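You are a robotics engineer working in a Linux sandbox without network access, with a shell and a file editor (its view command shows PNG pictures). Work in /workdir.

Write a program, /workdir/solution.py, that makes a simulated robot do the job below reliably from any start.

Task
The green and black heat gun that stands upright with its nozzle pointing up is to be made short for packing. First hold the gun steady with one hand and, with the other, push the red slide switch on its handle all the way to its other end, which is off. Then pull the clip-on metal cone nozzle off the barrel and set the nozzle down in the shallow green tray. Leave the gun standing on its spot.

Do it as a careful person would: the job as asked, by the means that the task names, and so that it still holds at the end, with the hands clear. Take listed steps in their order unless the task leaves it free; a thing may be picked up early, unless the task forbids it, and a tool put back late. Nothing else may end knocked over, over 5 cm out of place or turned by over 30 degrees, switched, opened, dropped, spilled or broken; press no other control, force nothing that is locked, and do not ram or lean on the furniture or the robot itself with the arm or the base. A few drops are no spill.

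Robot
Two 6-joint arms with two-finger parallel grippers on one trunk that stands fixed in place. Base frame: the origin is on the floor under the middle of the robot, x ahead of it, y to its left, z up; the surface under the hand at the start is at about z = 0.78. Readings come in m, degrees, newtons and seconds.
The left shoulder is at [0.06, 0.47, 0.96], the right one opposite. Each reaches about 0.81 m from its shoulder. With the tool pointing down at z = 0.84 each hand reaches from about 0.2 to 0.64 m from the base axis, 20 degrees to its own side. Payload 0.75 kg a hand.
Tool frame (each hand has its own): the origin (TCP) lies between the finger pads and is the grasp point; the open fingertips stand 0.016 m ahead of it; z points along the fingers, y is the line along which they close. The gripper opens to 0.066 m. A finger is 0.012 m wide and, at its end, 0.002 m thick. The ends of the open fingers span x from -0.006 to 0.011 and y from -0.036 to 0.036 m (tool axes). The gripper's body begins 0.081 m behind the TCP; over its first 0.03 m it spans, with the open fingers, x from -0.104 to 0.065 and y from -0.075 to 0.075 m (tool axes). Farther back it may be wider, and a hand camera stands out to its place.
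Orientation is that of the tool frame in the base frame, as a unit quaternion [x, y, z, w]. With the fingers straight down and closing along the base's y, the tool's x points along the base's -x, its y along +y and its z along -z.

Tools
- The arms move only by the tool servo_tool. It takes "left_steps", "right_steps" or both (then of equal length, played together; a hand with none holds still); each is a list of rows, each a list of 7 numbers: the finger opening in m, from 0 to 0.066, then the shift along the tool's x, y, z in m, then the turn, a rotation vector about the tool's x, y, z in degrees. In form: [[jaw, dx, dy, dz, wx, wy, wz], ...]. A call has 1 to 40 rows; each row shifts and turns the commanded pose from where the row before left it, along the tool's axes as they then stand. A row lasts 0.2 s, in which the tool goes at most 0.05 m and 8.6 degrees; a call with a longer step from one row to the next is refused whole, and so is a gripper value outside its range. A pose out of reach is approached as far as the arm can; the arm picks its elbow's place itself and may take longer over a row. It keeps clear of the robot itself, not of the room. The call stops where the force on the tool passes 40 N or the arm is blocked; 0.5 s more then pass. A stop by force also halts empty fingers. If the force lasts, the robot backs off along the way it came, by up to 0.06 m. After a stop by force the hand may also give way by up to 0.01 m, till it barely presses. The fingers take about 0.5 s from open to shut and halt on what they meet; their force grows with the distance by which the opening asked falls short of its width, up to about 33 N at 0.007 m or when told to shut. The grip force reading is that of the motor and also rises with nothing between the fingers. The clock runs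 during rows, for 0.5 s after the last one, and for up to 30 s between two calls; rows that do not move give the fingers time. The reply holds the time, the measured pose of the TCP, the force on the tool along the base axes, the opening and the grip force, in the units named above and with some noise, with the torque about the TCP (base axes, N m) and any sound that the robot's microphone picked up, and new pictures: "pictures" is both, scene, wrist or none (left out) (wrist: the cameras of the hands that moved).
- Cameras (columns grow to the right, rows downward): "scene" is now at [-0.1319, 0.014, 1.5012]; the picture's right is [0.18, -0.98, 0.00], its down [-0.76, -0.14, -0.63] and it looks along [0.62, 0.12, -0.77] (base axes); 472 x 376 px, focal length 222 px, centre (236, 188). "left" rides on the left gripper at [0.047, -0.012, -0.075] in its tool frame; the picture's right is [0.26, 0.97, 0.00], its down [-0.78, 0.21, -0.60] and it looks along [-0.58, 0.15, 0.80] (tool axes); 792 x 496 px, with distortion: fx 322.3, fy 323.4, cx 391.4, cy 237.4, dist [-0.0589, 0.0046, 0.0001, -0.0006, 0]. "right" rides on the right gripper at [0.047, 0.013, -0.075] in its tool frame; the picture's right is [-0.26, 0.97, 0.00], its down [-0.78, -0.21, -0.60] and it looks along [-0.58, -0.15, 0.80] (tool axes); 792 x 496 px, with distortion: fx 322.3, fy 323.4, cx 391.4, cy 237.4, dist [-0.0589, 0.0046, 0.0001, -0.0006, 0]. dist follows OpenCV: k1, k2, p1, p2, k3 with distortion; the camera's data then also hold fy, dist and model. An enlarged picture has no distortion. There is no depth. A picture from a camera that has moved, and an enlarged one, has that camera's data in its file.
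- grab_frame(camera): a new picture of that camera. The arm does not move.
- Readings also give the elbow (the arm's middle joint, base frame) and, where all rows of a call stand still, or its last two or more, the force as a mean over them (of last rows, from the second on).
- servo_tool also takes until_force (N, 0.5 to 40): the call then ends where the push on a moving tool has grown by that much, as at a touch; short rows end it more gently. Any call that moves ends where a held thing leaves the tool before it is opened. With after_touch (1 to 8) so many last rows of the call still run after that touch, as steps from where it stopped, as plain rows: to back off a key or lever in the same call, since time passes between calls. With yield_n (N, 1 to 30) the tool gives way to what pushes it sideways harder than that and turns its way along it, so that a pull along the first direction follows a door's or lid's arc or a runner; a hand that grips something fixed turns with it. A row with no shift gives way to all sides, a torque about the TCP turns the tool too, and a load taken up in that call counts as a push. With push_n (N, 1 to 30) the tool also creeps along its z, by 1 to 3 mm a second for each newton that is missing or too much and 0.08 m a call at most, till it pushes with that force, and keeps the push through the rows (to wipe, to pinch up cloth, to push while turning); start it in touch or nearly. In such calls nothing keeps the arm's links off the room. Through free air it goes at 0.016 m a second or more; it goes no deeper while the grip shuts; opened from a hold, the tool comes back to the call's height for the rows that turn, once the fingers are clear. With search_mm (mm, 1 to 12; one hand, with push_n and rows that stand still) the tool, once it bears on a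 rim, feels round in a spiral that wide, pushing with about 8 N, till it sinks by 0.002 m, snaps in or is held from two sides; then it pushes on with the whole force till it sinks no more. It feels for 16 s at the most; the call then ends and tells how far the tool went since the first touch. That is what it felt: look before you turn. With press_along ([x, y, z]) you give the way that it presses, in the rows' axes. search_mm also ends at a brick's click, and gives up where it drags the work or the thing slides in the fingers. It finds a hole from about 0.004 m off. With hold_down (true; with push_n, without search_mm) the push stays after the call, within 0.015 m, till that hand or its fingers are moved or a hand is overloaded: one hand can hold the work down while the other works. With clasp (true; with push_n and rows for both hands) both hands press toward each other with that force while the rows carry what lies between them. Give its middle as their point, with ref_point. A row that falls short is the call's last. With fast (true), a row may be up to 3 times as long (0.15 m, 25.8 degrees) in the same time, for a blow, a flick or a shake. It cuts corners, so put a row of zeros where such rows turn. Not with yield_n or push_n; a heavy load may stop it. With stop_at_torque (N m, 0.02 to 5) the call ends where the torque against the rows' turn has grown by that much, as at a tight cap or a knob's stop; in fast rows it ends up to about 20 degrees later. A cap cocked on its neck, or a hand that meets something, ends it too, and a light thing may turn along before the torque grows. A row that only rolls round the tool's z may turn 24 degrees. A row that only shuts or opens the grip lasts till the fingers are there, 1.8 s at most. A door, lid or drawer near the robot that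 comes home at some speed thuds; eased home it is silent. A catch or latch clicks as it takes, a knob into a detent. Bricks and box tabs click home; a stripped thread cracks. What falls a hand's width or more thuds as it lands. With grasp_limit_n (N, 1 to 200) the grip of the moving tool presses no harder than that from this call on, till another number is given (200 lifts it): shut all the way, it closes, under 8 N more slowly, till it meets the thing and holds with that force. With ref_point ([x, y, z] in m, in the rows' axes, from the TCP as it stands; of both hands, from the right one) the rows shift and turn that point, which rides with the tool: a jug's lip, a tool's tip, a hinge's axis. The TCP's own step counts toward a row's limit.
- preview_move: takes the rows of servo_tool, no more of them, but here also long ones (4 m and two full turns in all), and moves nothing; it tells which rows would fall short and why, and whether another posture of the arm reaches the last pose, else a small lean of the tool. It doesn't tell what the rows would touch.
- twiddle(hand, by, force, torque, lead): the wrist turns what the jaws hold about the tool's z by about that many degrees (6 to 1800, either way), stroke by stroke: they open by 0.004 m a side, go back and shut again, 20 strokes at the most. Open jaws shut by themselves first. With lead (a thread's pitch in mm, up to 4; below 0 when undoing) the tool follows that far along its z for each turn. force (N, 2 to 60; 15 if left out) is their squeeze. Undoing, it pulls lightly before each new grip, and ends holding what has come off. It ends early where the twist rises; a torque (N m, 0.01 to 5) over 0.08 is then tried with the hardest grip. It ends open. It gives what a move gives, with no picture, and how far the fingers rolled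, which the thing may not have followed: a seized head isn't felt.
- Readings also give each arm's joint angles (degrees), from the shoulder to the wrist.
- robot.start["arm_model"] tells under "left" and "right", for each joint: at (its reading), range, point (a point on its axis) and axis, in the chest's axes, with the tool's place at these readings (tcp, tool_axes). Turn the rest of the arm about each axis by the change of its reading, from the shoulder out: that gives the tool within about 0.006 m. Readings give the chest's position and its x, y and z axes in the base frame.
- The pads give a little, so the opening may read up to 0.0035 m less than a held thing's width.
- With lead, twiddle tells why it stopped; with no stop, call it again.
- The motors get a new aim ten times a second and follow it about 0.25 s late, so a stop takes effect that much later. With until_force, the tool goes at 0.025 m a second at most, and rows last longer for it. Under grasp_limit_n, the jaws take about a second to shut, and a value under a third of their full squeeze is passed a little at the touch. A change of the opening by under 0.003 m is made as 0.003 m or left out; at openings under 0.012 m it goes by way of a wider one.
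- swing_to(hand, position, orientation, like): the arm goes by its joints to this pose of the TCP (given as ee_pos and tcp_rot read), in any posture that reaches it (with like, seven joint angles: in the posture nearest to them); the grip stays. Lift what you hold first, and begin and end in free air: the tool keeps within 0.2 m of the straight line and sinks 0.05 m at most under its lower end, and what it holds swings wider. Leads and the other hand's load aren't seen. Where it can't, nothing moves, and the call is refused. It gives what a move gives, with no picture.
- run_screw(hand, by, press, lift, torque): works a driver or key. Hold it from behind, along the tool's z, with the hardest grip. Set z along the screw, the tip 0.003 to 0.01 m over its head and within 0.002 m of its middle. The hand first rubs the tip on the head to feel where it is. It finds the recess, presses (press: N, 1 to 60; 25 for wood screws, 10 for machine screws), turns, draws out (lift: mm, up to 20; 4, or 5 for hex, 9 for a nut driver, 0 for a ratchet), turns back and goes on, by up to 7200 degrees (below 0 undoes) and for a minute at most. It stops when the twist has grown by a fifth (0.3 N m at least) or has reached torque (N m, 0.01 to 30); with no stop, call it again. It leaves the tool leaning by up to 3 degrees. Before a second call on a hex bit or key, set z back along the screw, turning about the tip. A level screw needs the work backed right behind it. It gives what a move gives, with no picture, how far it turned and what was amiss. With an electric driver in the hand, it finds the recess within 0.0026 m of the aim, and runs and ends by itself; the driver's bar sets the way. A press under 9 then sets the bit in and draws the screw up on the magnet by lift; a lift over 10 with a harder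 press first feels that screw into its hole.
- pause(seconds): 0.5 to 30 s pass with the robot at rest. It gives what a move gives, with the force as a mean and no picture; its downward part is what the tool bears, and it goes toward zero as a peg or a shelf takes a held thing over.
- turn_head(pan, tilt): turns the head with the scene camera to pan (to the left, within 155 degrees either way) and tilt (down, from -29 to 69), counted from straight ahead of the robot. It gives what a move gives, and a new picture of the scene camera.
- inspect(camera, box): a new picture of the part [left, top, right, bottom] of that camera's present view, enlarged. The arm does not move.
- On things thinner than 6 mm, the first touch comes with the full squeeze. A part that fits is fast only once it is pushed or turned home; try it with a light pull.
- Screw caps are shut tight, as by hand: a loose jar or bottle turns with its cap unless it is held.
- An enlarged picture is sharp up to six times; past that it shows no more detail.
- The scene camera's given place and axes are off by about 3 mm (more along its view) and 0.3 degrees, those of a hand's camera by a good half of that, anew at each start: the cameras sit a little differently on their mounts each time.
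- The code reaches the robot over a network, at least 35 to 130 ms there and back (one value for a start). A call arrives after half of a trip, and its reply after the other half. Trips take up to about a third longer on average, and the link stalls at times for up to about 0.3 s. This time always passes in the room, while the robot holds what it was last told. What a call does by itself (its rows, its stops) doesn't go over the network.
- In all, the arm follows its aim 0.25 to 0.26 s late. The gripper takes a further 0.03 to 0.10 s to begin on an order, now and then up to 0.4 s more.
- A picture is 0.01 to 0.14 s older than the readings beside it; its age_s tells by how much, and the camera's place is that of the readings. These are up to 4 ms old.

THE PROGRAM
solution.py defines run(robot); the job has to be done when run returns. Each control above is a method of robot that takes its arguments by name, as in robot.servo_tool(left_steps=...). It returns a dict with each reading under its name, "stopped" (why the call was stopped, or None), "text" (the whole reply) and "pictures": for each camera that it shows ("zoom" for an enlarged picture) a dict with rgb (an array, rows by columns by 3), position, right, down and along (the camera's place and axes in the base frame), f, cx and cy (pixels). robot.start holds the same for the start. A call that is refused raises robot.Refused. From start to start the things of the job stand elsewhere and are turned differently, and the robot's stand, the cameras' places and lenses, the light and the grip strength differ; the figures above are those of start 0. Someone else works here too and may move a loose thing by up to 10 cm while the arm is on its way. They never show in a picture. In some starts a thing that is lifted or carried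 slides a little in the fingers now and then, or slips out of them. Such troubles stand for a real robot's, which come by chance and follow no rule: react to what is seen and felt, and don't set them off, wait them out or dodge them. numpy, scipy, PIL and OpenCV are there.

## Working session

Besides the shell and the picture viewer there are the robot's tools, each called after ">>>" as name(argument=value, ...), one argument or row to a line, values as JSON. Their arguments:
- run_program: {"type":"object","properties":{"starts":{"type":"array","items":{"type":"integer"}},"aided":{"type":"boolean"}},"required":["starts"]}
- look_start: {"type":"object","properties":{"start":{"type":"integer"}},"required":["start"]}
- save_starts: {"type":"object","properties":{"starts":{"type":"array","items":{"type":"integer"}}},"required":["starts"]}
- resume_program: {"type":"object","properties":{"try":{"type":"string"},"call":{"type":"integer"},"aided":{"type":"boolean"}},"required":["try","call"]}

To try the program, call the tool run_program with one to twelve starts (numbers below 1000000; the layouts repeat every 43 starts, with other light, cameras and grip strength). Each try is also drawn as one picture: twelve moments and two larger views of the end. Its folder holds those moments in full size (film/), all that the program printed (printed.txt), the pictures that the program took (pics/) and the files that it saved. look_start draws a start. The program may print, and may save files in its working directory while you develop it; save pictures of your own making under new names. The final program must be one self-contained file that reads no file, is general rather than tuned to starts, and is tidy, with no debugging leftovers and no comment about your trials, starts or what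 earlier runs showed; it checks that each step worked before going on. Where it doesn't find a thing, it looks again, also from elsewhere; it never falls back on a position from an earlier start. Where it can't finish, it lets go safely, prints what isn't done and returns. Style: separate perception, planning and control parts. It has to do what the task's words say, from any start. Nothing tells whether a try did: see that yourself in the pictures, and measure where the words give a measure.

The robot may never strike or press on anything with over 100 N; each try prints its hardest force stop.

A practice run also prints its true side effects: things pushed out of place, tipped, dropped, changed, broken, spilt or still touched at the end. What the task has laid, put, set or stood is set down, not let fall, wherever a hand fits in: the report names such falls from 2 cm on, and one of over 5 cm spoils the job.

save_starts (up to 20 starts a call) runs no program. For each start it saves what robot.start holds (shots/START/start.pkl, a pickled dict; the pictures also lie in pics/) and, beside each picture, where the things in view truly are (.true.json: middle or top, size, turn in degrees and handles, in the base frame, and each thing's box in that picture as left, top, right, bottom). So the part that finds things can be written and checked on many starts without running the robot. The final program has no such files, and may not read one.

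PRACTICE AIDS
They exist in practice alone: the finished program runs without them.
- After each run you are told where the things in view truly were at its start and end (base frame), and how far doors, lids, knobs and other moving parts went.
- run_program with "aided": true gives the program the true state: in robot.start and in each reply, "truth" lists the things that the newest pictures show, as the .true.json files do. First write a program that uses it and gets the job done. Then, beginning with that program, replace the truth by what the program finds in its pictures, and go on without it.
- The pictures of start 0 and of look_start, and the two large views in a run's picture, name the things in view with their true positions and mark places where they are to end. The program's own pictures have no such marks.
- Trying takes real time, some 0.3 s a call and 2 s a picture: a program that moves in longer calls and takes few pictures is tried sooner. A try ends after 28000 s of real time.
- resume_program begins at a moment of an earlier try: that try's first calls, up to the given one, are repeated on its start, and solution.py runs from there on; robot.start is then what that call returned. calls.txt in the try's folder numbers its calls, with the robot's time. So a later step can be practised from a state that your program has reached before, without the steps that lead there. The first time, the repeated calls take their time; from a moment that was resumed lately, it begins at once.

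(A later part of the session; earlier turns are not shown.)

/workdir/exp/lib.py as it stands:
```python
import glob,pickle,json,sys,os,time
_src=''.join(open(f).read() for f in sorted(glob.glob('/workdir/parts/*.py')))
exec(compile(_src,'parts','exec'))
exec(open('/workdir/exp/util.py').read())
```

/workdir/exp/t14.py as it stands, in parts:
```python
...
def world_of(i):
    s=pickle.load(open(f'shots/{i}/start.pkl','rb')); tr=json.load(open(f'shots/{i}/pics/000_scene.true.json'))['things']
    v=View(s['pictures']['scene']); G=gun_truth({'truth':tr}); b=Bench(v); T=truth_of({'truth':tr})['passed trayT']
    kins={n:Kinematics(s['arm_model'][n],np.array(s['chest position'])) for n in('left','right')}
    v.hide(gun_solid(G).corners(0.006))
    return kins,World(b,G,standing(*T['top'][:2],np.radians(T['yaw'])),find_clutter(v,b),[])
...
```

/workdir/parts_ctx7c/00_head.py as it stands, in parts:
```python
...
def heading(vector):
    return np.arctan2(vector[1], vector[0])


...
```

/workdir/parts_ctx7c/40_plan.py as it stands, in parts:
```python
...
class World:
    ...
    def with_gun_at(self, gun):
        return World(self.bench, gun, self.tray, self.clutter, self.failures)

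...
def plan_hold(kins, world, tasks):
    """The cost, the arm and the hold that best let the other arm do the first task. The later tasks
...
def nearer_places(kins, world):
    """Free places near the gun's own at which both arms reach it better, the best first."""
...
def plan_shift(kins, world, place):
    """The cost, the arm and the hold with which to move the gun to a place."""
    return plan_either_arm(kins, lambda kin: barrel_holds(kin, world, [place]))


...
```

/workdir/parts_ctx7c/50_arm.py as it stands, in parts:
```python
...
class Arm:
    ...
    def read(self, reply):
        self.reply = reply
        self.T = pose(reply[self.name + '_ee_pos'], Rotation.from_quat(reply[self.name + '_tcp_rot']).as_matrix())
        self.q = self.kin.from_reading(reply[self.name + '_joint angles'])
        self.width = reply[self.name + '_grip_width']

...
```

```bash
cd /workdir && cat parts/00_head.py parts/10_kin.py parts/50_arm.py; ls shots/37/pics shots/80/pics
```

```text
"""Makes the standing heat gun short for packing.

One hand holds the gun down by its barrel while the other pushes the slide switch to off. Then the
nozzle is pulled off by its collar and stood in the green tray. If the gun stands where only one arm
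can work on it, it is first stood nearer and afterwards put back on its spot.

Things are found by fitting outlines of their known shapes to the pictures: roughly with the head's
camera, and then with the camera of the hand that approaches them, which also takes out that arm's
own error. Poses are 4 x 4 matrices in the base frame; lengths are in metres.
"""
import functools
import itertools

import cv2
import numpy as np
from scipy import ndimage
from scipy.sparse.csgraph import dijkstra
from scipy.spatial.distance import cdist
from scipy.spatial.transform import Rotation

UP = np.array([0.0, 0.0, 1.0])
BENCH = 0.78


class Trouble(Exception):
    """A step could not be done."""


# ----------------------------------------------------------------------------------------------
# Geometry and kinematics
# ----------------------------------------------------------------------------------------------

def unit(v):
    v = np.asarray(v, float)
    return v / np.linalg.norm(v, axis=-1, keepdims=True)


def rot(vec):
    """Rotation matrix of a rotation vector in radians."""
    return Rotation.from_rotvec(vec).as_matrix()


def rotvec(matrix):
    return Rotation.from_matrix(matrix).as_rotvec()


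def pose(position, matrix=None):
    T = np.eye(4)
    T[:3, 3] = position
    if matrix is not None:
        T[:3, :3] = matrix
    return T


def inv(T):
    return pose(-T[:3, :3].T @ T[:3, 3], T[:3, :3].T)


def apply(T, points):
    return np.asarray(points, float) @ T[:3, :3].T + T[:3, 3]


def shifted(T, shift):
    """The pose T moved by a shift in base axes."""
    return pose(T[:3, 3] + shift, T[:3, :3])


def backed(T, distance):
    """The tool pose T drawn back along its fingers."""
    return shifted(T, -distance * T[:3, 2])


def standing(x, y, yaw):
    """The pose of something that stands on the bench."""
    return pose([x, y, BENCH], rot([0, 0, yaw]))


def heading(vector):
    return np.arctan2(vector[1], vector[0])


def tilt_of(T):
    """By how many degrees a pose's z leans from the vertical."""
    return np.degrees(np.arccos(np.clip(T[2, 2], -1, 1)))


def distance_between(one, other):
    """How far two poses of the gun differ, at its barrel or half way along its handle."""
    return np.linalg.norm((one - other) @ [[0, 0.08], [0, 0], [0, 0], [1, 1]], axis=0).max()


def tool_axes(azimuth, pitch, roll):
    """Fingers toward azimuth, pitched down; at roll 0 they close level with the camera below (radians)."""
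    z = np.array([np.cos(pitch) * np.cos(azimuth), np.cos(pitch) * np.sin(azimuth), -np.sin(pitch)])
    y = np.array([-np.sin(azimuth), np.cos(azimuth), 0.0])
    x = np.cross(y, z)
    c, s = np.cos(roll), np.sin(roll)
    return np.column_stack([c * x + s * y, c * y - s * x, z])


def line(start, end, step, degrees):
    """Poses from just after start up to end, at most step metres and so many degrees apart."""
    shift, turn = end[:3, 3] - start[:3, 3], rotvec(start[:3, :3].T @ end[:3, :3])
    count = int(max(1, np.ceil(np.linalg.norm(shift) / step), np.ceil(np.degrees(np.linalg.norm(turn)) / degrees)))
    return [pose(start[:3, 3] + shift * t, start[:3, :3] @ rot(turn * t)) for t in np.arange(1, count + 1) / count]


class Kinematics:
    """One arm: waist, shoulder, elbow and a spherical wrist. Angles are in radians."""
    UPPER, FORE, HAND = np.array([0.0596, 0.3]), 0.3, 0.1997

    def __init__(self, model, chest):
        used = [j for j, (lo, hi) in enumerate(model['range']) if hi > lo]
        self.used = used
        self.limits = np.radians(np.array(model['range'])[used])
        self.shoulder = np.array(model['point'][1]) + chest
        self.sign = float(np.sign(model['axis'][0][2]))

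    def from_reading(self, degrees):
        return np.radians(np.array(degrees)[self.used])

    def to_reading(self, q):
        out = np.zeros(7)
        out[self.used] = np.degrees(q)
        return out.tolist()

    @staticmethod
    def _rz(a):
        c, s = np.cos(a), np.sin(a)
        return np.array([[c, -s, 0], [s, c, 0], [0, 0, 1.0]])

    @staticmethod
    def _ry(a):
        c, s = np.cos(a), np.sin(a)
        return np.array([[c, 0, s], [0, 1.0, 0], [-s, 0, c]])

    def forward(self, q):
        """Tool pose, elbow and wrist."""
        upper = self._rz(self.sign * q[0]) @ self._ry(q[1])
        elbow = self.shoulder + upper @ [self.UPPER[0], 0, self.UPPER[1]]
        fore = upper @ self._ry(q[2])
        wrist = elbow + self.FORE * fore[:, 2]
        R = fore @ self._rz(self.sign * q[3]) @ self._ry(q[4]) @ self._rz(self.sign * q[5])
        return pose(wrist + self.HAND * R[:, 2], R), elbow, wrist

    def solutions(self, T, margin=0.0):
        """Elbow-up postures that reach the tool pose T with this margin to the joints' ends."""
        d = T[:3, 3] - self.HAND * T[:3, 2] - self.shoulder
        upper, lean = np.hypot(*self.UPPER), np.arctan2(*self.UPPER)
        span = np.linalg.norm(d)
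        cos_bend = (span ** 2 - upper ** 2 - self.FORE ** 2) / (2 * upper * self.FORE)
        if abs(cos_bend) > 1:
            return []
        bend, waist = np.arccos(cos_bend), np.arctan2(d[1], d[0])
        lift = np.arctan2(np.hypot(d[0], d[1]), d[2]) - lean - np.arctan2(
            self.FORE * np.sin(bend), upper + self.FORE * cos_bend)
        W = (self._rz(waist) @ self._ry(lift + bend + lean)).T @ T[:3, :3]
        found = []
        for s in (1, -1):
            q = np.array([self.sign * waist, lift, bend + lean,
                          self.sign * np.arctan2(s * W[1, 2], s * W[0, 2]),
                          s * np.arccos(np.clip(W[2, 2], -1, 1)),
                          self.sign * np.arctan2(s * W[2, 1], -s * W[2, 0])])
            if np.all(q > self.limits[:, 0] + margin) and np.all(q < self.limits[:, 1] - margin):
                found.append(q)
        return found

    def nearest(self, T, like, margin=0.0):
        found = self.solutions(T, margin)
        return min(found, key=lambda q: np.abs(q - like).sum()) if found else None

    def jacobian(self, q):
        """Shift of the TCP for each joint's turn."""
        here = self.forward(q)[0][:3, 3]
        return np.column_stack([(self.forward(q + 1e-6 * step)[0][:3, 3] - here) / 1e-6 for step in np.eye(6)])


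# ----------------------------------------------------------------------------------------------
# Control
# ----------------------------------------------------------------------------------------------

class Arm:
    """Moves one arm. Friction lets each soft joint rest anywhere in a band round its aim, so the
    aims sent lead the wanted path by the edge of that band, and by the give under a wanted force."""
    STIFFNESS = np.degrees([2.8, 3.7, 6.5, 0.28, 2.3, 0.28])
    MOST_BIAS = np.radians([0.8, 1.4, 0.8, 3.0, 1.2, 3.0])
    FULL_SQUEEZE = 200

    def __init__(self, robot, name):
        self.robot, self.name = robot, name
        self.kin = Kinematics(robot.start['arm_model'][name], np.array(robot.start['chest position']))
        self.partner = None
        self.read(robot.start)
        self.jaw, self.squeeze = OPEN, self.FULL_SQUEEZE
        self.aim, self.bias = self.T.copy(), np.zeros(6)

    def read(self, reply):
        self.reply = reply
        self.T = pose(reply[self.name + '_ee_pos'], Rotation.from_quat(reply[self.name + '_tcp_rot']).as_matrix())
        self.q = self.kin.from_reading(reply[self.name + '_joint angles'])
        self.width = reply[self.name + '_grip_width']

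    def take(self, reply):
        """Takes in the reply to a move. A stop leaves both arms aimed at where they are."""
        for arm in (self, self.partner):
            arm.read(reply)
            if reply['stopped']:
                arm.aim, arm.bias = arm.T.copy(), np.zeros(6)

    def heard(self, sound):
        return sound in str(self.reply.get('heard'))

    def balls(self):
        return np.vstack(arm_balls(self.kin, self.q, self.width))

    def joints(self, T, like=None):
        q = self.kin.nearest(T, self.q if like is None else like)
        if q is None:
            raise Trouble(f'the {self.name} arm cannot reach a pose')
        return q

    def band(self, q):
        """Reading minus aim for each joint while it turns forward and while it turns back."""
        T, _, wrist = self.kin.forward(q)
        near, far = (np.linalg.norm((p - self.kin.shoulder)[:2]) for p in (wrist, T[:3, 3]))
        forward = np.radians([-0.16, 1.3 * (near - 0.27), 0.02, -0.2, -0.03, -0.2])
        back = np.radians([0.16, 2.8 * near + 1.8 * far, 0.82, 0.2, 0.38, 0.2])
        return forward + self.bias, back + self.bias

    def lag(self):
        here, aimed = self.kin.nearest(self.T, self.q), self.kin.nearest(self.aim, self.q)
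        return np.mean(self.band(self.q), axis=0) if here is None or aimed is None else here - aimed

    def learn_bias(self):
        lag = self.lag()
        self.bias = np.clip(self.bias + lag - np.clip(lag, *self.band(self.q)), -self.MOST_BIAS, self.MOST_BIAS)

    def give(self, q, force):
        """How far the aims must lead the joints for the tool to exert a force."""
        return np.asarray(force) @ self.kin.jacobian(q) / self.STIFFNESS

    def force_along(self, way):
        """The force, per newton along a way, whose sudden release lets the tool spring straight along it."""
        force = np.linalg.solve(self.kin.jacobian(self.q) @ self.give(self.q, np.eye(3)).T, way)
        return force / (force @ way)

    def aims_along(self, poses, force=(0, 0, 0)):
        """Aims that carry the tool through these poses against a load."""
        q, lag, aims = self.joints(self.T), self.lag(), []
        give = self.give(q, force)
        for T in poses:
            target = self.joints(T, q)
            forward, back = self.band(target)
            turning = np.clip((target - q) / np.radians(0.05), -1, 1)
            edge = np.where(turning > 0, forward, back)
            lag = np.clip(lag + np.abs(turning) * (edge - lag), forward, back)
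            if not aims:
                aims.append(self.kin.forward(q - lag + give)[0])
            q = target
            aims.append(self.kin.forward(q - lag + give)[0])
        return aims

    def rows(self, aims):
        """Rows of servo_tool that lead through these aims."""
        rows = []
        for goal in aims:
            for T in line(self.aim, goal, 0.045, 8.0):
                step = inv(self.aim) @ T
                rows.append([self.jaw, *step[:3, 3].tolist(), *np.degrees(rotvec(step[:3, :3])).tolist()])
                self.aim = T
        return rows

    def send(self, aims, **options):
        """Runs through the aims and tells whether no call was stopped."""
        for first in range(0, len(aims), 18):
            self.take(self.robot.servo_tool(**{self.name + '_steps': self.rows(aims[first:first + 18])}, **options))
            if self.reply['stopped']:
                return False
        return True

    def move(self, T, step=0.015):
        """Goes in a straight line through free air."""
        if not self.send(self.aims_along(line(self.T, T, step, 5.0))):
            raise Trouble(f'the {self.name} arm was stopped: {self.reply["stopped"]}')
        self.learn_bias()

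    def settle(self, T, tolerance, step=0.01):
        """Goes to a pose and corrects until the reading is close to it. If it never gets there,
        something is in the way, and the corrections are dropped so that no force builds up."""
        bias = self.bias
        for _ in range(4):
            self.move(T, step)
            if np.linalg.norm(self.T[:3, 3] - T[:3, 3]) < tolerance:
                return
        self.bias = bias

    def lower_to_touch(self, most):
        """Goes down in short steps until the tool no longer follows. Tells whether it touched."""
        start, stalls = self.T, 0
        while stalls < 3 and start[2, 3] - self.T[2, 3] < most:
            height = self.T[2, 3]
            self.move(shifted(start, (height - start[2, 3] - 0.004) * UP))
            stalls = stalls + 1 if height - self.T[2, 3] < 0.0013 else 0
        self.bias = np.zeros(6)
        return stalls == 3

    def press(self, force, at=None, rows=2):
        """Keeps the tool at a pose, by default where it is, exerting a force."""
        q = self.joints(self.T if at is None else at)
        return self.send([self.kin.forward(q - np.mean(self.band(q), axis=0) + self.give(q, force))[0]] * rows)

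    def relax(self, at=None):
        """Stops pressing and rests at a pose, by default where the tool is. The aim is given as a whole,
        since an overload between two calls moves the aims of both arms without notice."""
        try:
            self.swing(self.joints(self.T if at is None else at), 0)
        except self.robot.Refused:
            self.press(0 * UP, at)

    def swing(self, q, halvings=4):
        """Goes to a posture by the joints, in shorter pieces if the robot finds no way."""
        self.bias = np.zeros(6)
        aim = q - np.mean(self.band(q), axis=0)
        T = self.kin.forward(aim)[0]
        try:
            reply = self.robot.swing_to(hand=self.name, position=T[:3, 3].tolist(), like=self.kin.to_reading(aim),
                                        orientation=Rotation.from_matrix(T[:3, :3]).as_quat().tolist())
        except self.robot.Refused:
            if not halvings:
                raise
            self.swing((self.q + q) / 2, halvings - 1)
            self.swing(q, halvings - 1)
            return
        self.aim = T
        self.take(reply)
        if reply['stopped']:
            raise Trouble(f'the {self.name} arm was stopped: {reply["stopped"]}')

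    def grip(self, opening, squeeze=FULL_SQUEEZE):
        if (opening, squeeze) != (self.jaw, self.squeeze):
            options = {} if squeeze == self.squeeze else {'grasp_limit_n': squeeze}
            self.jaw, self.squeeze = opening, squeeze
            self.send([self.aim] * 3, **options)
shots/37/pics:
000_left.json
000_left.png
000_left.true.json
000_right.json
000_right.png
000_right.true.json
000_scene.json
000_scene.png
000_scene.true.json

shots/80/pics:
000_left.json
000_left.png
000_left.true.json
000_right.json
000_right.png
000_right.true.json
000_scene.json
000_scene.png
000_scene.true.json
```

```bash
cd /workdir && cat shots/37/pics/000_scene.true.json | head -c 3000; python3 -c "
from PIL import Image
a=[Image.open(f'shots/{i}/pics/000_scene.png').resize((944,752),Image.LANCZOS) for i in (37,80)]
m=Image.new('RGB',(1888,752)); m.paste(a[0],(0,0)); m.paste(a[1],(944,0)); m.crop((0,0,1888,752)).resize((1500,597)).save('m1.png')"
```

```text
{"time_s": 0.0, "things": [{"name": "standing heat gun", "centre": [0.422, -0.301, 0.906], "size": [0.072, 0.202, 0.252], "yaw": -88.0, "tilt": 0, "foot_top_z": [0.78, 1.032], "box": [277, 166, 312, 247]}, {"name": "standing heat gun switch", "centre": [0.411, -0.301, 0.868], "handles": [[0.41, -0.301, 0.87]], "moves": "slides", "axis": [-0.92, -0.04, -0.4], "now": 0.016, "shut_open": [0.0, 0.016]}, {"name": "clip-on cone nozzle", "centre": [0.487, -0.298, 1.046], "size": [0.04, 0.04, 0.06], "yaw": -88.0, "tilt": 0, "foot_top_z": [1.016, 1.076], "box": [291, 153, 303, 172]}, {"name": "passed tray", "top": [0.432, -0.049, 0.784], "size": [0.228, 0.158], "yaw": 16.0}]}
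```

View /workdir/m1.png

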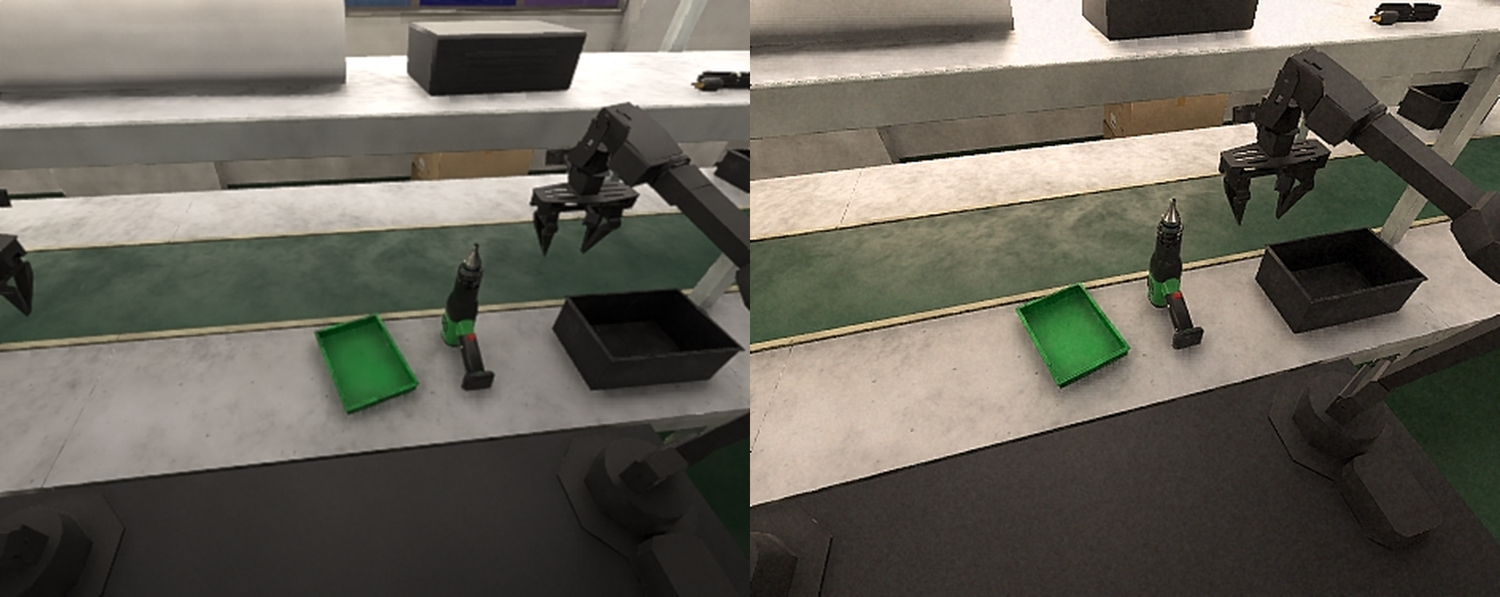

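```bash
cd /workdir && nproc && cat > exp/t60.py <<'EOF'
import sys
exec(open('exp/t14.py').read().split("if __name__")[0])
for i in map(int,sys.argv[1:]):
    kins,w=world_of(i)
    print(i,'bench',round(w.bench.near,3),round(w.bench.far,3),'gun',np.round(w.gun[:2,3],3),np.degrees(heading(w.gun[:,0])).round(),'tray',np.round(w.tray[:2,3],3),[np.round(k.shoulder,3) for k in kins.values()], len(w.clutter))
    places=nearer_places(kins,w); print(len(places))
    tried=[]
    for place in places:
        if all(np.abs(place - other).max() > 0.035 for other in tried):
            tried.append(place); t0=time.time()
            c=plan_hold(kins,w.with_gun_at(place),[switch_pushes,nozzle_pulls]); s=plan_shift(kins,w,place)
            print(np.round(place[:2,3],3),np.degrees(heading(place[:,0])).round(),'reach %.3f'%max(np.linalg.norm(place[:2, 3] - kin.shoulder[:2]) for kin in kins.values()),'hold %.1f'%c[0],c[1],'shift %.1f'%s[0],s[1],'%.1fs'%(time.time()-t0),flush=True)
            if len(tried)==15: break
EOF
python3 exp/t60.py 37 80 123
```

```text
2
37 bench 0.215 0.58 gun [ 0.487 -0.298] -178.0 tray [ 0.432 -0.049] [array([0.06, 0.47, 0.96]), array([ 0.06, -0.47,  0.96])] 1
180
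[ 0.437 -0.198] -178.0 reach 0.767 hold 4.4 left shift 0.1 right 2.1s
[ 0.437 -0.198] -153.0 reach 0.767 hold 4.0 left shift 0.0 right 1.2s
[ 0.412 -0.238] -178.0 reach 0.791 hold inf right shift 0.0 right 1.2s
[ 0.412 -0.238] 157.0 reach 0.791 hold inf right shift 0.1 right 1.3s
[ 0.412 -0.238] -153.0 reach 0.791 hold inf right shift 0.1 right 1.1s
[ 0.487 -0.198] -153.0 reach 0.793 hold inf right shift 0.1 right 1.1s
[ 0.487 -0.218] -178.0 reach 0.810 hold inf right shift 0.0 right 1.0s
[ 0.462 -0.238] -153.0 reach 0.814 hold inf right shift 0.1 right 1.0s
[ 0.462 -0.258] -178.0 reach 0.832 hold inf right shift 0.0 right 1.1s
[ 0.412 -0.278] -178.0 reach 0.827 hold inf right shift 0.0 right 1.1s
[ 0.412 -0.278] 157.0 reach 0.827 hold inf right shift 0.1 right 1.1s
[ 0.412 -0.278] -153.0 reach 0.827 hold inf right shift 0.1 right 1.1s
[ 0.512 -0.238] -153.0 reach 0.840 hold inf right shift 0.1 right 1.2s
[ 0.462 -0.278] 157.0 reach 0.849 hold inf right shift 0.1 right 1.3s
[ 0.462 -0.278] -153.0 reach 0.849 hold inf right shift 0.1 right 1.2s
80 bench 0.22 0.585 gun [ 0.487 -0.298] -178.0 tray [ 0.432 -0.049] [array([0.06, 0.47, 0.96]), array([ 0.06, -0.47,  0.96])] 1
185
[ 0.437 -0.198] -178.0 reach 0.767 hold 4.4 left shift 0.1 right 1.2s
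[ 0.437 -0.198] -153.0 reach 0.767 hold 4.1 left shift 0.0 right 1.1s
[ 0.412 -0.238] -178.0 reach 0.791 hold inf right shift 0.0 right 1.0s
[ 0.412 -0.238] 157.0 reach 0.791 hold inf right shift 0.1 right 1.1s
[ 0.412 -0.238] -153.0 reach 0.791 hold inf right shift 0.1 right 1.0s
[ 0.487 -0.198] -153.0 reach 0.793 hold inf right shift 0.1 right 1.1s
[ 0.487 -0.218] -178.0 reach 0.810 hold inf right shift 0.0 right 1.1s
[ 0.462 -0.238] -153.0 reach 0.814 hold inf right shift 0.1 right 1.1s
[ 0.462 -0.258] -178.0 reach 0.832 hold inf right shift 0.0 right 1.0s
[ 0.412 -0.278] -178.0 reach 0.827 hold inf right shift 0.0 right 1.2s
[ 0.412 -0.278] 157.0 reach 0.827 hold inf right shift 0.1 right 1.0s
[ 0.412 -0.278] -153.0 reach 0.827 hold inf right shift 0.1 right 1.1s
[ 0.512 -0.238] -153.0 reach 0.840 hold inf right shift 0.1 right 1.1s
[ 0.462 -0.278] 157.0 reach 0.849 hold inf right shift 0.1 right 1.2s
[ 0.462 -0.278] -153.0 reach 0.849 hold inf right shift 0.1 right 1.0s
123 bench 0.215 0.58 gun [ 0.487 -0.298] -178.0 tray [ 0.432 -0.049] [array([0.06, 0.47, 0.96]), array([ 0.06, -0.47,  0.96])] 1
185
[ 0.437 -0.198] -178.0 reach 0.767 hold 4.4 left shift 0.1 right 1.2s
[ 0.437 -0.198] -153.0 reach 0.767 hold 4.0 left shift 0.0 right 1.0s
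[ 0.412 -0.238] -178.0 reach 0.791 hold inf right shift 0.0 right 1.0s
[ 0.412 -0.238] 157.0 reach 0.791 hold inf right shift 0.1 right 1.1s
[ 0.412 -0.238] -153.0 reach 0.791 hold inf right shift 0.1 right 1.0s
[ 0.487 -0.198] -153.0 reach 0.793 hold inf right shift 0.1 right 1.0s
[ 0.487 -0.218] -178.0 reach 0.810 hold inf right shift 0.0 right 1.1s
[ 0.462 -0.238] -153.0 reach 0.814 hold inf right shift 0.1 right 1.0s
[ 0.462 -0.258] -178.0 reach 0.832 hold inf right shift 0.0 right 1.0s
[ 0.412 -0.278] -178.0 reach 0.827 hold inf right shift 0.0 right 1.0s
[ 0.412 -0.278] 157.0 reach 0.827 hold inf right shift 0.1 right 1.0s
[ 0.412 -0.278] -153.0 reach 0.827 hold inf right shift 0.1 right 1.0s
[ 0.512 -0.238] -153.0 reach 0.840 hold inf right shift 0.1 right 1.1s
[ 0.462 -0.278] 157.0 reach 0.849 hold inf right shift 0.1 right 1.0s
[ 0.462 -0.278] -153.0 reach 0.849 hold inf right shift 0.1 right 1.0s
```

```bash
cd /workdir && cat parts/20_shapes.py | sed -n 1,235p; sed -n 1,175p parts/35_scene.py
```

```text
# ----------------------------------------------------------------------------------------------
# Shapes. The gun's frame stands on the bench under the barrel, with x along the handle.
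# ----------------------------------------------------------------------------------------------

BACKGROUND, BLACK, GREEN, RED, BLUE, METAL, CAGE, DARK_BLUE, HOLE = range(9)

SLOPE = 0.411
SLIDE = np.array([-np.cos(SLOPE), 0.0, np.sin(SLOPE)])
SLIDE_NORMAL = np.array([np.sin(SLOPE), 0.0, np.cos(SLOPE)])
SWITCH_ON = np.array([0.0761, 0.0, 0.0886])
SWITCH_HALF = np.array([0.006, 0.0081, 0.0072])
SWITCH_TRAVEL = 0.016
HANDLE = pose([0, 0, 0.0883], rot([0, np.pi / 2 + 0.397, 0]))
GRIP_BORDER = 0.0545 + 0.005 * np.minimum(np.cos(np.arange(24) * np.pi / 12), 0) ** 2
BARREL_WIDTH = 0.056
COLLAR, COLLAR_WIDTH = np.array([0.0, 0.0, 0.0095]), 0.039
SPOUT, SPOUT_WIDTH = np.array([0.0, 0.0, 0.05]), 0.012
CAGE_TOP, NOZZLE_FOOT = 0.232, 0.236
NOZZLE_TILTS = np.radians([0, 108.5, 35, 70, 140])
NOZZLE_PROFILE = [(0.0, 0.001), (0.0, 0.0177), (0.0, 0.0194), (0.0023, 0.0194), (0.009, 0.0194), (0.0158, 0.0194),
                  (0.0432, 0.0063), (0.06, 0.0048), (0.06, 0.0039), (0.06, 0.001)]
TRAY_HALF = np.array([0.12, 0.085])
TRAY_HEIGHT, TRAY_FLOOR = 0.03, 0.004


def oval(a, b=None, power=2.0):
    t = np.arange(24) * np.pi / 12
    c, s = np.cos(t), np.sin(t)
    r = (np.abs(c) ** power + np.abs(s) ** power) ** (-1 / power)
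    return np.column_stack([a * r * c, (b or a) * r * s])


def octagon(a, b, cut):
    half = np.array([[a, b - cut], [a - cut, b], [cut - a, b], [-a, b - cut]])
    return np.vstack([half, -half])


def loft(sections, colours, place=np.eye(4)):
    """Closed mesh through (height, outline) sections: corners, triangles and their colours."""
    k, n = len(sections[0][1]), len(sections)
    corners = np.vstack([np.c_[xy, np.full(k, z)] for z, xy in sections]
                        + [[0, 0, sections[0][0]], [0, 0, sections[-1][0]]])
    faces, paint = [], []
    for j in range(k):
        after = (j + 1) % k
        for i in range(n - 1):
            a, b = i * k + j, i * k + after
            faces += [(a, b, b + k), (a, b + k, a + k)]
            paint += [colours[i]] * 2
        faces += [(n * k, after, j), (n * k + 1, (n - 1) * k + j, (n - 1) * k + after)]
        paint += [colours[0], colours[-1]]
    return apply(place, corners), np.array(faces), np.array(paint)


def block(half, cut, colour, place):
    a, b, h = half
    end, side = octagon(a - cut, b - cut, 1e-5), octagon(a, b, cut)
    return loft([(-h, end), (cut - h, side), (h - cut, side), (h, end)], [colour] * 3, place)


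def nozzle_part(place=np.eye(4), band=BLUE, mouth=METAL):
    return loft([(z, oval(r)) for z, r in NOZZLE_PROFILE], [mouth, METAL, METAL, band] + [METAL] * 4 + [HOLE], place)


def switch_part(slid):
    return block(SWITCH_HALF, 0.0022, RED, pose(SWITCH_ON + slid * SLIDE, rot([0, SLOPE, 0])))


@functools.lru_cache(maxsize=8)
def gun_shape(slid=0.0, nozzle=True):
    """The gun with its switch slid so far toward off (None leaves the switch out)."""
    parts = [
        loft([(0, oval(0.0305, 0.0315, 3.2)), (0.0146, oval(0.0362, power=3.2)), (0.0939, oval(0.036, power=3.2)),
              (0.123, oval(0.0364, 0.039, 2.3)), (0.1547, oval(0.0291)), (0.195, oval(0.0279)),
              (CAGE_TOP, oval(0.027))], [BLACK, GREEN, BLACK, BLACK, BLACK, CAGE]),
        loft([(0.02, oval(0.0238, 0.0197, 2.6)), (GRIP_BORDER, oval(0.0238, 0.0197, 2.6)),
              (0.11, oval(0.0243, 0.0207, 2.6)), (0.1513, oval(0.0225, 0.0194, 2.6))], [GREEN, BLACK, BLACK], HANDLE),
        block([0.0109, 0.0355, 0.025], 0.0065, BLACK, pose([0.1548, 0, 0.025])),
        loft([(CAGE_TOP, oval(0.017)), (NOZZLE_FOOT if nozzle else 0.252, oval(0.017))], [METAL])]
    if slid is not None:
        parts.append(switch_part(slid))
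    if nozzle:
        parts.append(nozzle_part(NOZZLE_SEAT))
    return Shape(parts)


class Shape:
    """A coloured triangle mesh that tells which of its edges a camera sees."""

    def __init__(self, parts):
        first = np.cumsum([0] + [len(corners) for corners, _, _ in parts])
        self.corners = np.vstack([p[0] for p in parts])
        self.faces = np.vstack([p[1] + n for p, n in zip(parts, first)])
        self.paint = np.concatenate([p[2] for p in parts])
        sides = np.sort(self.faces[:, [0, 1, 1, 2, 2, 0]].reshape(-1, 2), axis=1)
        order = np.lexsort(sides.T)
        self.edges, self.edge_faces = sides[order[::2]], (order // 3).reshape(-1, 2)

    def outline(self, view, place, spacing=5):
        """Points on the visible silhouette and colour borders, their outward directions in the
        picture, and the colours inside and outside of them."""
        Q = apply(inv(view.T) @ place, self.corners)
        a, b, c = (Q[self.faces[:, i]] for i in range(3))
        normal = np.cross(b - a, c - a)
        offset = np.sum(normal * a, axis=1)
        front = offset < 0
        one, two = self.edge_faces.T
        border = front[one] & front[two] & (self.paint[one] != self.paint[two])
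        drawn = np.flatnonzero(((front[one] != front[two]) | border) & (Q[self.edges, 2].min(axis=1) > 0.02))
        uv = view.project(Q)
        run = uv[self.edges[:, 1]] - uv[self.edges[:, 0]]
        length = np.minimum(np.linalg.norm(run[drawn], axis=1), 40 * spacing)
        ends = np.cumsum(length)
        marks = np.arange(spacing / 2, length.sum(), spacing)
        index = np.searchsorted(ends, marks)
        edge, t = drawn[index], ((ends[index] - marks) / length[index])[:, None]
        start, end = self.edges[edge].T
        X = Q[start] * (1 - t) + Q[end] * t
        a, b, c = a[front], b[front], c[front]
        through = (X @ np.cross(a, b).T <= 0) & (X @ np.cross(b, c).T <= 0) & (X @ np.cross(c, a).T <= 0)
        depth = offset[front] / (X @ normal[front].T - 1e-18)
        covered = (through & (depth > 0) & (depth < 1 - 0.002 / np.linalg.norm(X, axis=1)[:, None])).any(axis=1)
        keep = ~covered & view.contains(view.project(X), 4)
        edge, t, start, end = edge[keep], t[keep], start[keep], end[keep]
        inner = np.where(front[one[edge]], one[edge], two[edge])
        outer = one[edge] + two[edge] - inner
        outward = unit(run[edge][:, ::-1] * [1, -1] + 1e-9)
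        outward *= -np.sign(np.sum(outward * (uv[self.faces[inner]].mean(axis=1) - uv[start]), axis=1))[:, None]
        points = self.corners[start] * (1 - t) + self.corners[end] * t
        return points, outward, self.paint[inner], np.where(front[outer], self.paint[outer], BACKGROUND)


NOZZLE_SEAT = pose([0, 0, NOZZLE_FOOT])
NOZZLE_BALLS = np.array([(0, 0, 0.01, 0.021), (0, 0, 0.05, 0.012)])
NOZZLE = Shape([nozzle_part(band=DARK_BLUE, mouth=HOLE)])
SEATED_NOZZLE = Shape([nozzle_part(NOZZLE_SEAT), loft([(0.14, oval(0.029)), (CAGE_TOP, oval(0.027))], [CAGE])])


class Solid:
    """A union of boxes with rounded edges, each given as (pose of its middle, half sizes, radius)."""

    def __init__(self, boxes):
        self.boxes = list(boxes)
        self.frames = np.array([inv(T) for T, _, _ in self.boxes])
        self.radius = np.array([[radius] for _, _, radius in self.boxes])
        self.core = np.array([[half] for _, half, _ in self.boxes]) - self.radius[..., None]

    def gap(self, balls):
        """The least distance from these balls (x, y, z, radius)."""
        local = balls[:, :3] @ self.frames[:, :3, :3].transpose(0, 2, 1) + self.frames[:, None, :3, 3]
        over = np.abs(local) - self.core
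        distance = np.linalg.norm(np.maximum(over, 0), axis=2) + np.minimum(over.max(axis=2), 0)
        return np.min(distance - self.radius - balls[:, 3])

    def corners(self, pad=0.0):
        signs = np.array(list(itertools.product((-1, 1), repeat=3)))
        return [apply(T, signs * (np.array(half) + pad)) for T, half, _ in self.boxes]


def upright_box(low, high, radius=0.0):
    return pose(np.add(low, high) / 2), np.subtract(high, low) / 2, radius


def gun_solid(place):
    boxes = [upright_box([-0.037, -0.038, 0], [0.037, 0.038, 0.145], 0.02),
             upright_box([-0.028, -0.028, 0.1], [0.028, 0.028, 0.24], 0.028),
             upright_box([-0.019, -0.019, 0.2], [0.019, 0.019, 0.276], 0.019),
             upright_box([-0.007, -0.007, 0.25], [0.007, 0.007, 0.298], 0.007),
             (HANDLE @ pose([0, 0, 0.08]), [0.024, 0.021, 0.08], 0.014),
             upright_box([0.143, -0.036, 0], [0.166, 0.036, 0.051], 0.004),
             (pose(SWITCH_ON, rot([0, SLOPE, 0])), SWITCH_HALF, 0.002)]
    return Solid((place @ T, half, radius) for T, half, radius in boxes)


def tray_walls(place):
    (a, b), h, wall = TRAY_HALF, TRAY_HEIGHT, 0.008
    boxes = [upright_box([-a, -b, 0], [wall - a, b, h]), upright_box([a - wall, -b, 0], [a, b, h]),
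             upright_box([-a, -b, 0], [a, wall - b, h]), upright_box([-a, b - wall, 0], [a, b, h])]
    return [(place @ T, half, radius) for T, half, radius in boxes]


# The robot is modelled as balls (x, y, z, radius). A finger's cross-sections in the tool
# frame are z, lowest x, highest x and thickness.
FINGER = np.array([(0.016, -0.002, 0.0085, 0.0025), (-0.04, -0.015, 0.024, 0.02),
                   (-0.05, -0.018, 0.033, 0.023), (-0.07, -0.02, 0.033, 0.023)])
FINGER_TIP = np.array([0.0032, 0.0, 0.016])
HAND_CAMERA, HAND_SIGHT = np.array([0.047, 0.0, -0.075]), np.array([-0.58, 0.0, 0.8])
HAND_BALLS = np.array([(x, y, -0.088, 0.017) for x in (-0.02, 0, 0.02) for y in np.linspace(-0.062, 0.062, 7)]
                      + [(0.054, y, -0.083, 0.014) for y in (-0.012, 0.012)]
                      + [(-0.085, y, -0.103, 0.024) for y in (-0.01, 0.01)] + [(-0.05, 0, -0.117, 0.022)]
                      + [(0, 0, z, 0.036) for z in (-0.125, -0.15, -0.175, -0.2)])


@functools.lru_cache(maxsize=64)
def finger_balls(opening):
    balls = []
    for z in (0.0145, 0.01, 0.004, -0.004, -0.014, -0.026, -0.04, -0.055):
        low, high, thick = (np.interp(-z, -FINGER[:, 0], FINGER[:, k]) for k in (1, 2, 3))
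        balls += [(x, side * (opening + thick) / 2, z, thick / 2)
                  for side in (1, -1) for x in np.linspace(low + thick / 2, high - thick / 2, 3)]
    return np.array(balls)


def finger_pieces(opening, pad=0.0):
    """Convex pieces of both fingers, as corner points in the tool frame."""
    return [np.array([[x, side * (opening / 2 + y), z + pad]
                      for z, low, high, thick in pair
                      for x in np.linspace(low - pad, high + pad, 3) for y in (-pad, thick + pad)])
            for side in (1, -1) for pair in zip(FINGER, FINGER[1:])]


def fingertip_shape(opening):
    """The front part of both fingers as a hand's camera sees it."""
    sections = [(z, np.array([[low, 0], [high, 0], [high, thick], [low, thick]]) - [FINGER_TIP[0], 0.001])
                for z, low, high, thick in ((-0.015, -0.009, 0.0156, 0.0114), (0.016, -0.002, 0.0081, 0.002))]
    return Shape([loft([(z, (xy * [1, side])[::side]) for z, xy in sections], [BLACK],
                       pose([FINGER_TIP[0], side * (opening / 2 + 0.0014), 0])) for side in (1, -1)])


def placed(T, balls):
    return np.column_stack([apply(T, balls[:, :3]), balls[:, 3]])


def arm_balls(kin, q, opening):
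    """The balls of an arm's fingers and those of the rest of it, in the base frame."""
    T, elbow, wrist = kin.forward(q)
    links = np.vstack([np.linspace([*wrist, 0.04], [*elbow, 0.045], 8)[1:],
                       np.linspace([*elbow, 0.05], [*kin.shoulder, 0.05], 5)[1:]])
    return placed(T, finger_balls(round(opening, 3))), np.vstack([placed(T, HAND_BALLS), links])


def ball_gap(one, other):
    return np.min(cdist(one[:, :3], other[:, :3]) - one[:, 3:] - other[:, 3])


CELL = 0.005
GRID = np.array([[(x, y, BENCH) for y in np.arange(-1.0, 0.9, CELL)] for x in np.arange(0.15, 0.85, CELL)])


def from_above(view, image, shift=(0, 0, 0)):
    """An image of the view laid out over the bench's grid, and which cells the view shows."""
    points = apply(inv(view.T), GRID + shift)
    pixels = view.project(points)
    return (cv2.remap(np.float32(image), np.float32(pixels), None, cv2.INTER_LINEAR),
            view.free(pixels) & (points[..., 2] > 0.3 * np.linalg.norm(points, axis=-1)))


class Bench:
    """The light strip of the work top: its near and far edge and its brightness."""
    WIDTH = 0.365

    def __init__(self, view):
        rgb, seen = from_above(view, view.rgb)
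        seen &= np.abs(GRID[..., 1]) < 0.6
        light = rgb.min(axis=2)
        self.level = np.percentile(light[seen], 85)
        self.colour = np.median(rgb[seen & (light >= self.level)], axis=0)
        bare = seen & (light > 0.65 * self.level) & (np.ptp(rgb / self.colour, axis=2) < 0.1)
        share = np.minimum(bare.sum(axis=1) / np.maximum(seen.sum(axis=1), 20), 0.4)
        strips = np.convolve(share, np.ones(round(self.WIDTH / CELL)) * CELL / self.WIDTH, 'valid')
        self.found = strips.max() > 0.25
        self.near = GRID[np.argmax(strips), 0, 0]
        self.far = self.near + self.WIDTH
        self.cells = (GRID[..., 0] > self.near + 0.01) & (GRID[..., 0] < self.far - 0.01)

    def dark(self, view):
        """How surely each pixel is black, from 0 to 1."""
        return np.clip((0.6 - view.rgb.max(axis=2) / self.level) / 0.2, 0, 1)


def gun_candidates(view, bench):
    """Places where a narrow green body seems to stand under a black barrel, the likeliest first."""
    green, dark = view.green(), bench.dark(view)
    sight = GRID - view.T[:3, 3]
    toward = unit(sight * [1, 1, 0])
    side = np.cross(UP, toward)

    def mean(image, heights, offsets, depth):
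        return np.mean([np.multiply(*from_above(view, image, z * UP + y * side - depth * toward))
                        for z in heights for y in offsets], axis=0)

    body = mean(green, (0.025, 0.05, 0.075), (-0.03, -0.015, 0, 0.015, 0.03), 0.025)
    barrel = mean(dark, (0.12, 0.15, 0.18), (-0.015, 0, 0.015), 0.025)
    under = mean(green, (-0.02,), (-0.02, 0, 0.02), 0.04)
    beside = np.minimum(*(mean(np.maximum(green, dark), (0.03, 0.06), (y,), 0) for y in (-0.055, 0.055)))
    score = ndimage.gaussian_filter(np.sqrt(body) * barrel * (1 - under) * (1 - beside), 1) * bench.cells
    peaks = (score == ndimage.maximum_filter(score, 15)) & (score > 0.15)
    return GRID[peaks][np.argsort(-score[peaks])][:3]


def fit_standing(view, shape, places, reach, shifts=1):
    """The best fit of a thing on the bench, begun from the best matching of these places."""
    starts = []
    for place in places:
        points = shape.outline(view, place, 8)[0]
        for shift, score in best_shifts(view, shape, place, reach, shifts) if len(points) > 10 else []:
            middle = apply(place, points.mean(axis=0))
            moved = view.point_at(view.pixels(middle) + shift, middle[2])
            starts.append((score - 0.3 * len(points), shifted(place, moved - middle)))
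    starts.sort(key=lambda start: -start[0])
    fits = [refine_pose(view, shape, place, place[:3, 3], [0.005, 0.005, 0.3, 0.02, 0.02, 0.001])
            for _, place in starts[:5 * shifts]]
    return max(fits, key=Fit.merit, default=Fit(places[0], 0, 0))


def fit_gun(view, shape, place, widest):
    """The gun near a place, turned from it by up to so many degrees."""
    for turns, reach in ((np.arange(-widest, widest + 1, 15), 36), (np.arange(-12, 13, 3), 3)):
        fit = fit_standing(view, shape, [place @ pose([0, 0, 0], rot(turn * UP)) for turn in np.radians(turns)], reach)
        place = fit.place = standing(*apply(fit.place, 0.12 * UP)[:2], heading(fit.place[:, 0]))
    return fit


def green_evidence(view):
    """For each cell of the grid: 1 where the tray's green is seen, -1 where not, 0 where hidden."""
    green, seen = from_above(view, view.green(), 0.6 * TRAY_HEIGHT * UP)
    return np.float32((2 * green - 1) * seen)


def tray_has_moved(view, tray):
    evidence = green_evidence(view)
    outside = (np.abs(apply(inv(tray), GRID)[..., :2]) - TRAY_HALF).max(axis=2)
    wrong = ((outside < -0.02) & (evidence < -0.5)) | ((outside > 0.02) & (outside < 0.12) & (evidence > 0.5))
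    return ndimage.binary_opening(wrong, np.ones((2, 2))).sum() * CELL ** 2 > 0.0015


def find_tray(view):
    """The tray's pose, or None."""
    evidence = green_evidence(view)
    offsets = np.stack(np.meshgrid(*[np.arange(-36, 37) * CELL] * 2, indexing='ij'), -1)
    best = (0.4 * 4 * TRAY_HALF.prod() / CELL ** 2, None)
    for yaw in np.radians(np.arange(0, 180, 4)):
        outside = (np.abs(offsets @ rot([0, 0, yaw])[:2, :2]) - TRAY_HALF).max(axis=2)
        inside, ring = np.float32(outside < 0.003), np.float32((outside >= 0.003) & (outside < 0.025))
        score = (cv2.filter2D(evidence, -1, inside, borderType=cv2.BORDER_CONSTANT)
                 - cv2.filter2D(np.maximum(evidence, 0), -1, ring, borderType=cv2.BORDER_CONSTANT))
        if score.max() > best[0]:
            best = score.max(), standing(*GRID[score == score.max()][0, :2], yaw)
    return best[1]


def find_clutter(view, bench):
    """Boxes round the large dark things on the bench that the view does not hide."""
    dark, seen = from_above(view, bench.dark(view) - view.green())
    patches, _ = ndimage.label(ndimage.binary_opening((dark > 0.5) & seen & bench.cells, np.ones((7, 7))))
    return [upright_box(GRID[rows.start, columns.start] - [CELL, CELL, 0],
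                        GRID[rows.stop - 1, columns.stop - 1] + [CELL, CELL, 0.125])
            for rows, columns in ndimage.find_objects(patches)]


def nozzle_candidates(view, bench, middle):
    """Points not far from a middle where something small differs from all round it, the likeliest first."""
    light, seen = from_above(view, np.log(cv2.blur(view.rgb, (3, 3)) + 15), 0.012 * UP)
    ring = np.round(oval(0.045 / CELL)[::3]).astype(int)
    odd = np.min([np.abs(light - np.roll(light, shift, (0, 1))).max(axis=2) for shift in ring], axis=0)
    x, y = GRID[..., 0], GRID[..., 1]
    near_by = (x > bench.near - 0.02) & (x < bench.far + 0.1) & (np.abs(y - middle[1]) < 0.19)
    score = ndimage.gaussian_filter(np.clip(odd - 0.1, 0, 0.4) * (seen & near_by), 2)
    peaks = (score == ndimage.maximum_filter(score, 13)) & (score > 0.02)
    return GRID[peaks][np.argsort(-score[peaks])][:3] + 0.012 * UP


def fit_loose_nozzle(view, point, floor):
    """The nozzle near a point: standing, fallen onto its side, or propped up on something."""
    fits = []
    for tilt in NOZZLE_TILTS:
        turns = np.radians(np.arange(0, 360, 15)) if tilt else [0]
        axes = [rot(turn * UP) @ rot([0, tilt, 0]) for turn in turns]
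        height = floor - nozzle_part(pose([0, 0, 0], axes[0]))[0][:, 2].min()
        places = [pose([*(point - 0.01 * R[:, 2])[:2], height], R) for R in axes]
        fit = fit_standing(view, NOZZLE, places, 0.024 * view.focal[0] / np.linalg.norm(point - view.T[:3, 3]), 3)
        leaning = refine_pose(view, NOZZLE, fit.place, apply(fit.place, COLLAR), [0.2] * 3 + [0.01, 0.01, 0.006])
        fits.append(leaning if leaning.merit() > 1.2 * fit.merit() else fit)
    return max(fits, key=Fit.merit)


def fit_held_nozzle(view, tool, held):
    """The nozzle in the fingers, between which it may have slid or swivelled from the way it was held."""
    fits = []
    for angle, slid in itertools.product(np.radians(np.arange(-48, 49, 12)), (0, 0.005, 0.01)):
        collar, turn = apply(held, COLLAR - slid * UP), rot([0, angle, 0]) @ held[:3, :3]
        fits.append(refine_pose(view, NOZZLE, tool @ pose(collar - turn @ COLLAR, turn), apply(tool, collar),
                                [0.1] * 3 + [0.003] * 3, reaches=(20, 14, 8, 5, 3, 3)))
    return max(fits, key=Fit.merit)


def fit_fingers(picture, tool, opening):
    """How far the open fingers seem shifted in the tool's frame, because the camera is not quite
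    where it is said to be, and the weight of this finding."""
    view = View(picture)
    view.T = inv(tool) @ view.T
    fit = refine_pose(view, fingertip_shape(opening), np.eye(4), FINGER_TIP, [0.002] * 3 + [0.0025] * 3,
                      reaches=(16, 12, 8, 5, 3))
    return apply(fit.place, FINGER_TIP) - FINGER_TIP, fit.support ** 4


def switch_position(view, gun):
    """How far the switch has slid toward off, or None if too little of it is seen."""
    r, g, b = np.moveaxis(view.rgb, 2, 0)
    red = np.clip(((r - np.maximum(g, b)) / (r + 8) - 0.3) / 0.15, 0, 1)
    evidence, best = (2 * red - 1) * (view.cover > 0), (0.45, None)
    for slid in np.arange(-0.003, SWITCH_TRAVEL + 0.0031, 0.0005):
        mask = np.zeros(red.shape, np.uint8)
        corners = view.pixels(apply(gun, switch_part(slid)[0]))
        cv2.fillConvexPoly(mask, cv2.convexHull(np.round(16 * corners).astype(np.int32)), 1, shift=4)
        if mask.any() and evidence[mask > 0].mean() > best[0]:
            best = evidence[mask > 0].mean(), slid
    return best[1]
```

```bash
cd /workdir && ls runs | grep 060; ls runs/060_start37 runs/060_start37/pics; cat runs/060_start37/printed.txt; cat runs/060_start37/calls.txt | cut -c1-200 | head -50; cat exp/util.py
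```

```text
060_start32
060_start33
060_start34
060_start35
060_start36
060_start37
060_start38
060_start39
060_start40
060_start41
060_start42
runs/060_start37:
calls.txt
film
film.png
pics
printed.txt
solution.py

runs/060_start37/pics:
000_left.json
000_left.png
000_right.json
000_right.png
000_scene.json
000_scene.png
003_scene.json
003_scene.png
004_zoom.json
004_zoom.png
005_scene.json
005_scene.png
006_zoom.json
006_zoom.png
007_scene.json
007_scene.png
008_zoom.json
008_zoom.png
009_scene.json
009_scene.png
010_zoom.json
010_zoom.png
011_scene.json
011_scene.png
012_zoom.json
012_zoom.png
013_scene.json
013_scene.png
014_zoom.json
014_zoom.png
015_scene.json
015_scene.png
016_zoom.json
016_zoom.png
017_scene.json
017_scene.png
018_zoom.json
018_zoom.png
Not done: the switch is not off and the nozzle was left on (the gun is out of reach of one arm).
1 0.9 s swing_to
2 2.0 s swing_to
3 3.2 s turn_head
4 3.5 s inspect
5 22.8 s turn_head
6 23.1 s inspect
7 42.3 s turn_head
8 42.7 s inspect
9 62.7 s turn_head
10 63.1 s inspect
11 83.1 s turn_head
12 83.5 s inspect
13 103.7 s turn_head
14 104.0 s inspect
15 124.1 s turn_head
16 124.4 s inspect
17 144.9 s turn_head
18 145.3 s inspect

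np.set_printoptions(precision=4, suppress=True, linewidth=200)
from PIL import Image
def truth_of(reply):
    return {th['name']+('T' if 'top' in th else ''):th for th in reply.get('truth',[])}
def gun_truth(reply):
    tr=truth_of(reply); g=tr['standing heat gun']; yaw=np.radians(g['yaw']-90); R=rot([0,0,yaw])
    if 'clip-on cone nozzle' in tr: n=tr['clip-on cone nozzle']['centre']
    else: n=np.array(g['centre'])-0.065*R[:,0]
    return pose([n[0],n[1],0.78],R)
def tstr(reply):
    tr=truth_of(reply); g=tr.get('standing heat gun',{}); n=tr.get('clip-on cone nozzle',{})
    return f"gun {g.get('centre')} y{g.get('yaw')} t{g.get('tilt')} sw {tr.get('standing heat gun switch',{}).get('now')} noz {n.get('centre')} t{n.get('tilt')}"
def overlay(view,shape,place,name=None):
    im=(255*(view.rgb/255.)**0.7).astype(np.uint8); im[view.cover<9]=im[view.cover<9]*[1,0.8,0.8]
    for u in view.pixels(apply(place,shape.outline(view,place,3)[0])): im[int(round(u[1])),int(round(u[0]))]=(255,255,0)
    if name: Image.fromarray(im).save(name)
    return im
def montage(ims,cols,fn):
    h=max(i.shape[0] for i in ims);w=max(i.shape[1] for i in ims)
    W=np.zeros((h*((len(ims)+cols-1)//cols),w*cols,3),np.uint8)
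    for k,i in enumerate(ims): W[h*(k//cols):h*(k//cols)+i.shape[0],w*(k%cols):w*(k%cols)+i.shape[1]]=i
    Image.fromarray(W).save(fn)
def rep(a,tag,T=None):
    e='' if T is None else f'err {np.round(1000*(a.T[:3,3]-T[:3,3]),1)}'
    print(f'{tag:9s}{a.name[0]} t={a.reply["clock"]}',a.T[:3,3],e,'F',a.force,'w',a.width,a.reply[a.name+'_grip_force'],a.reply['stopped'] or '',tstr(a.reply))
```

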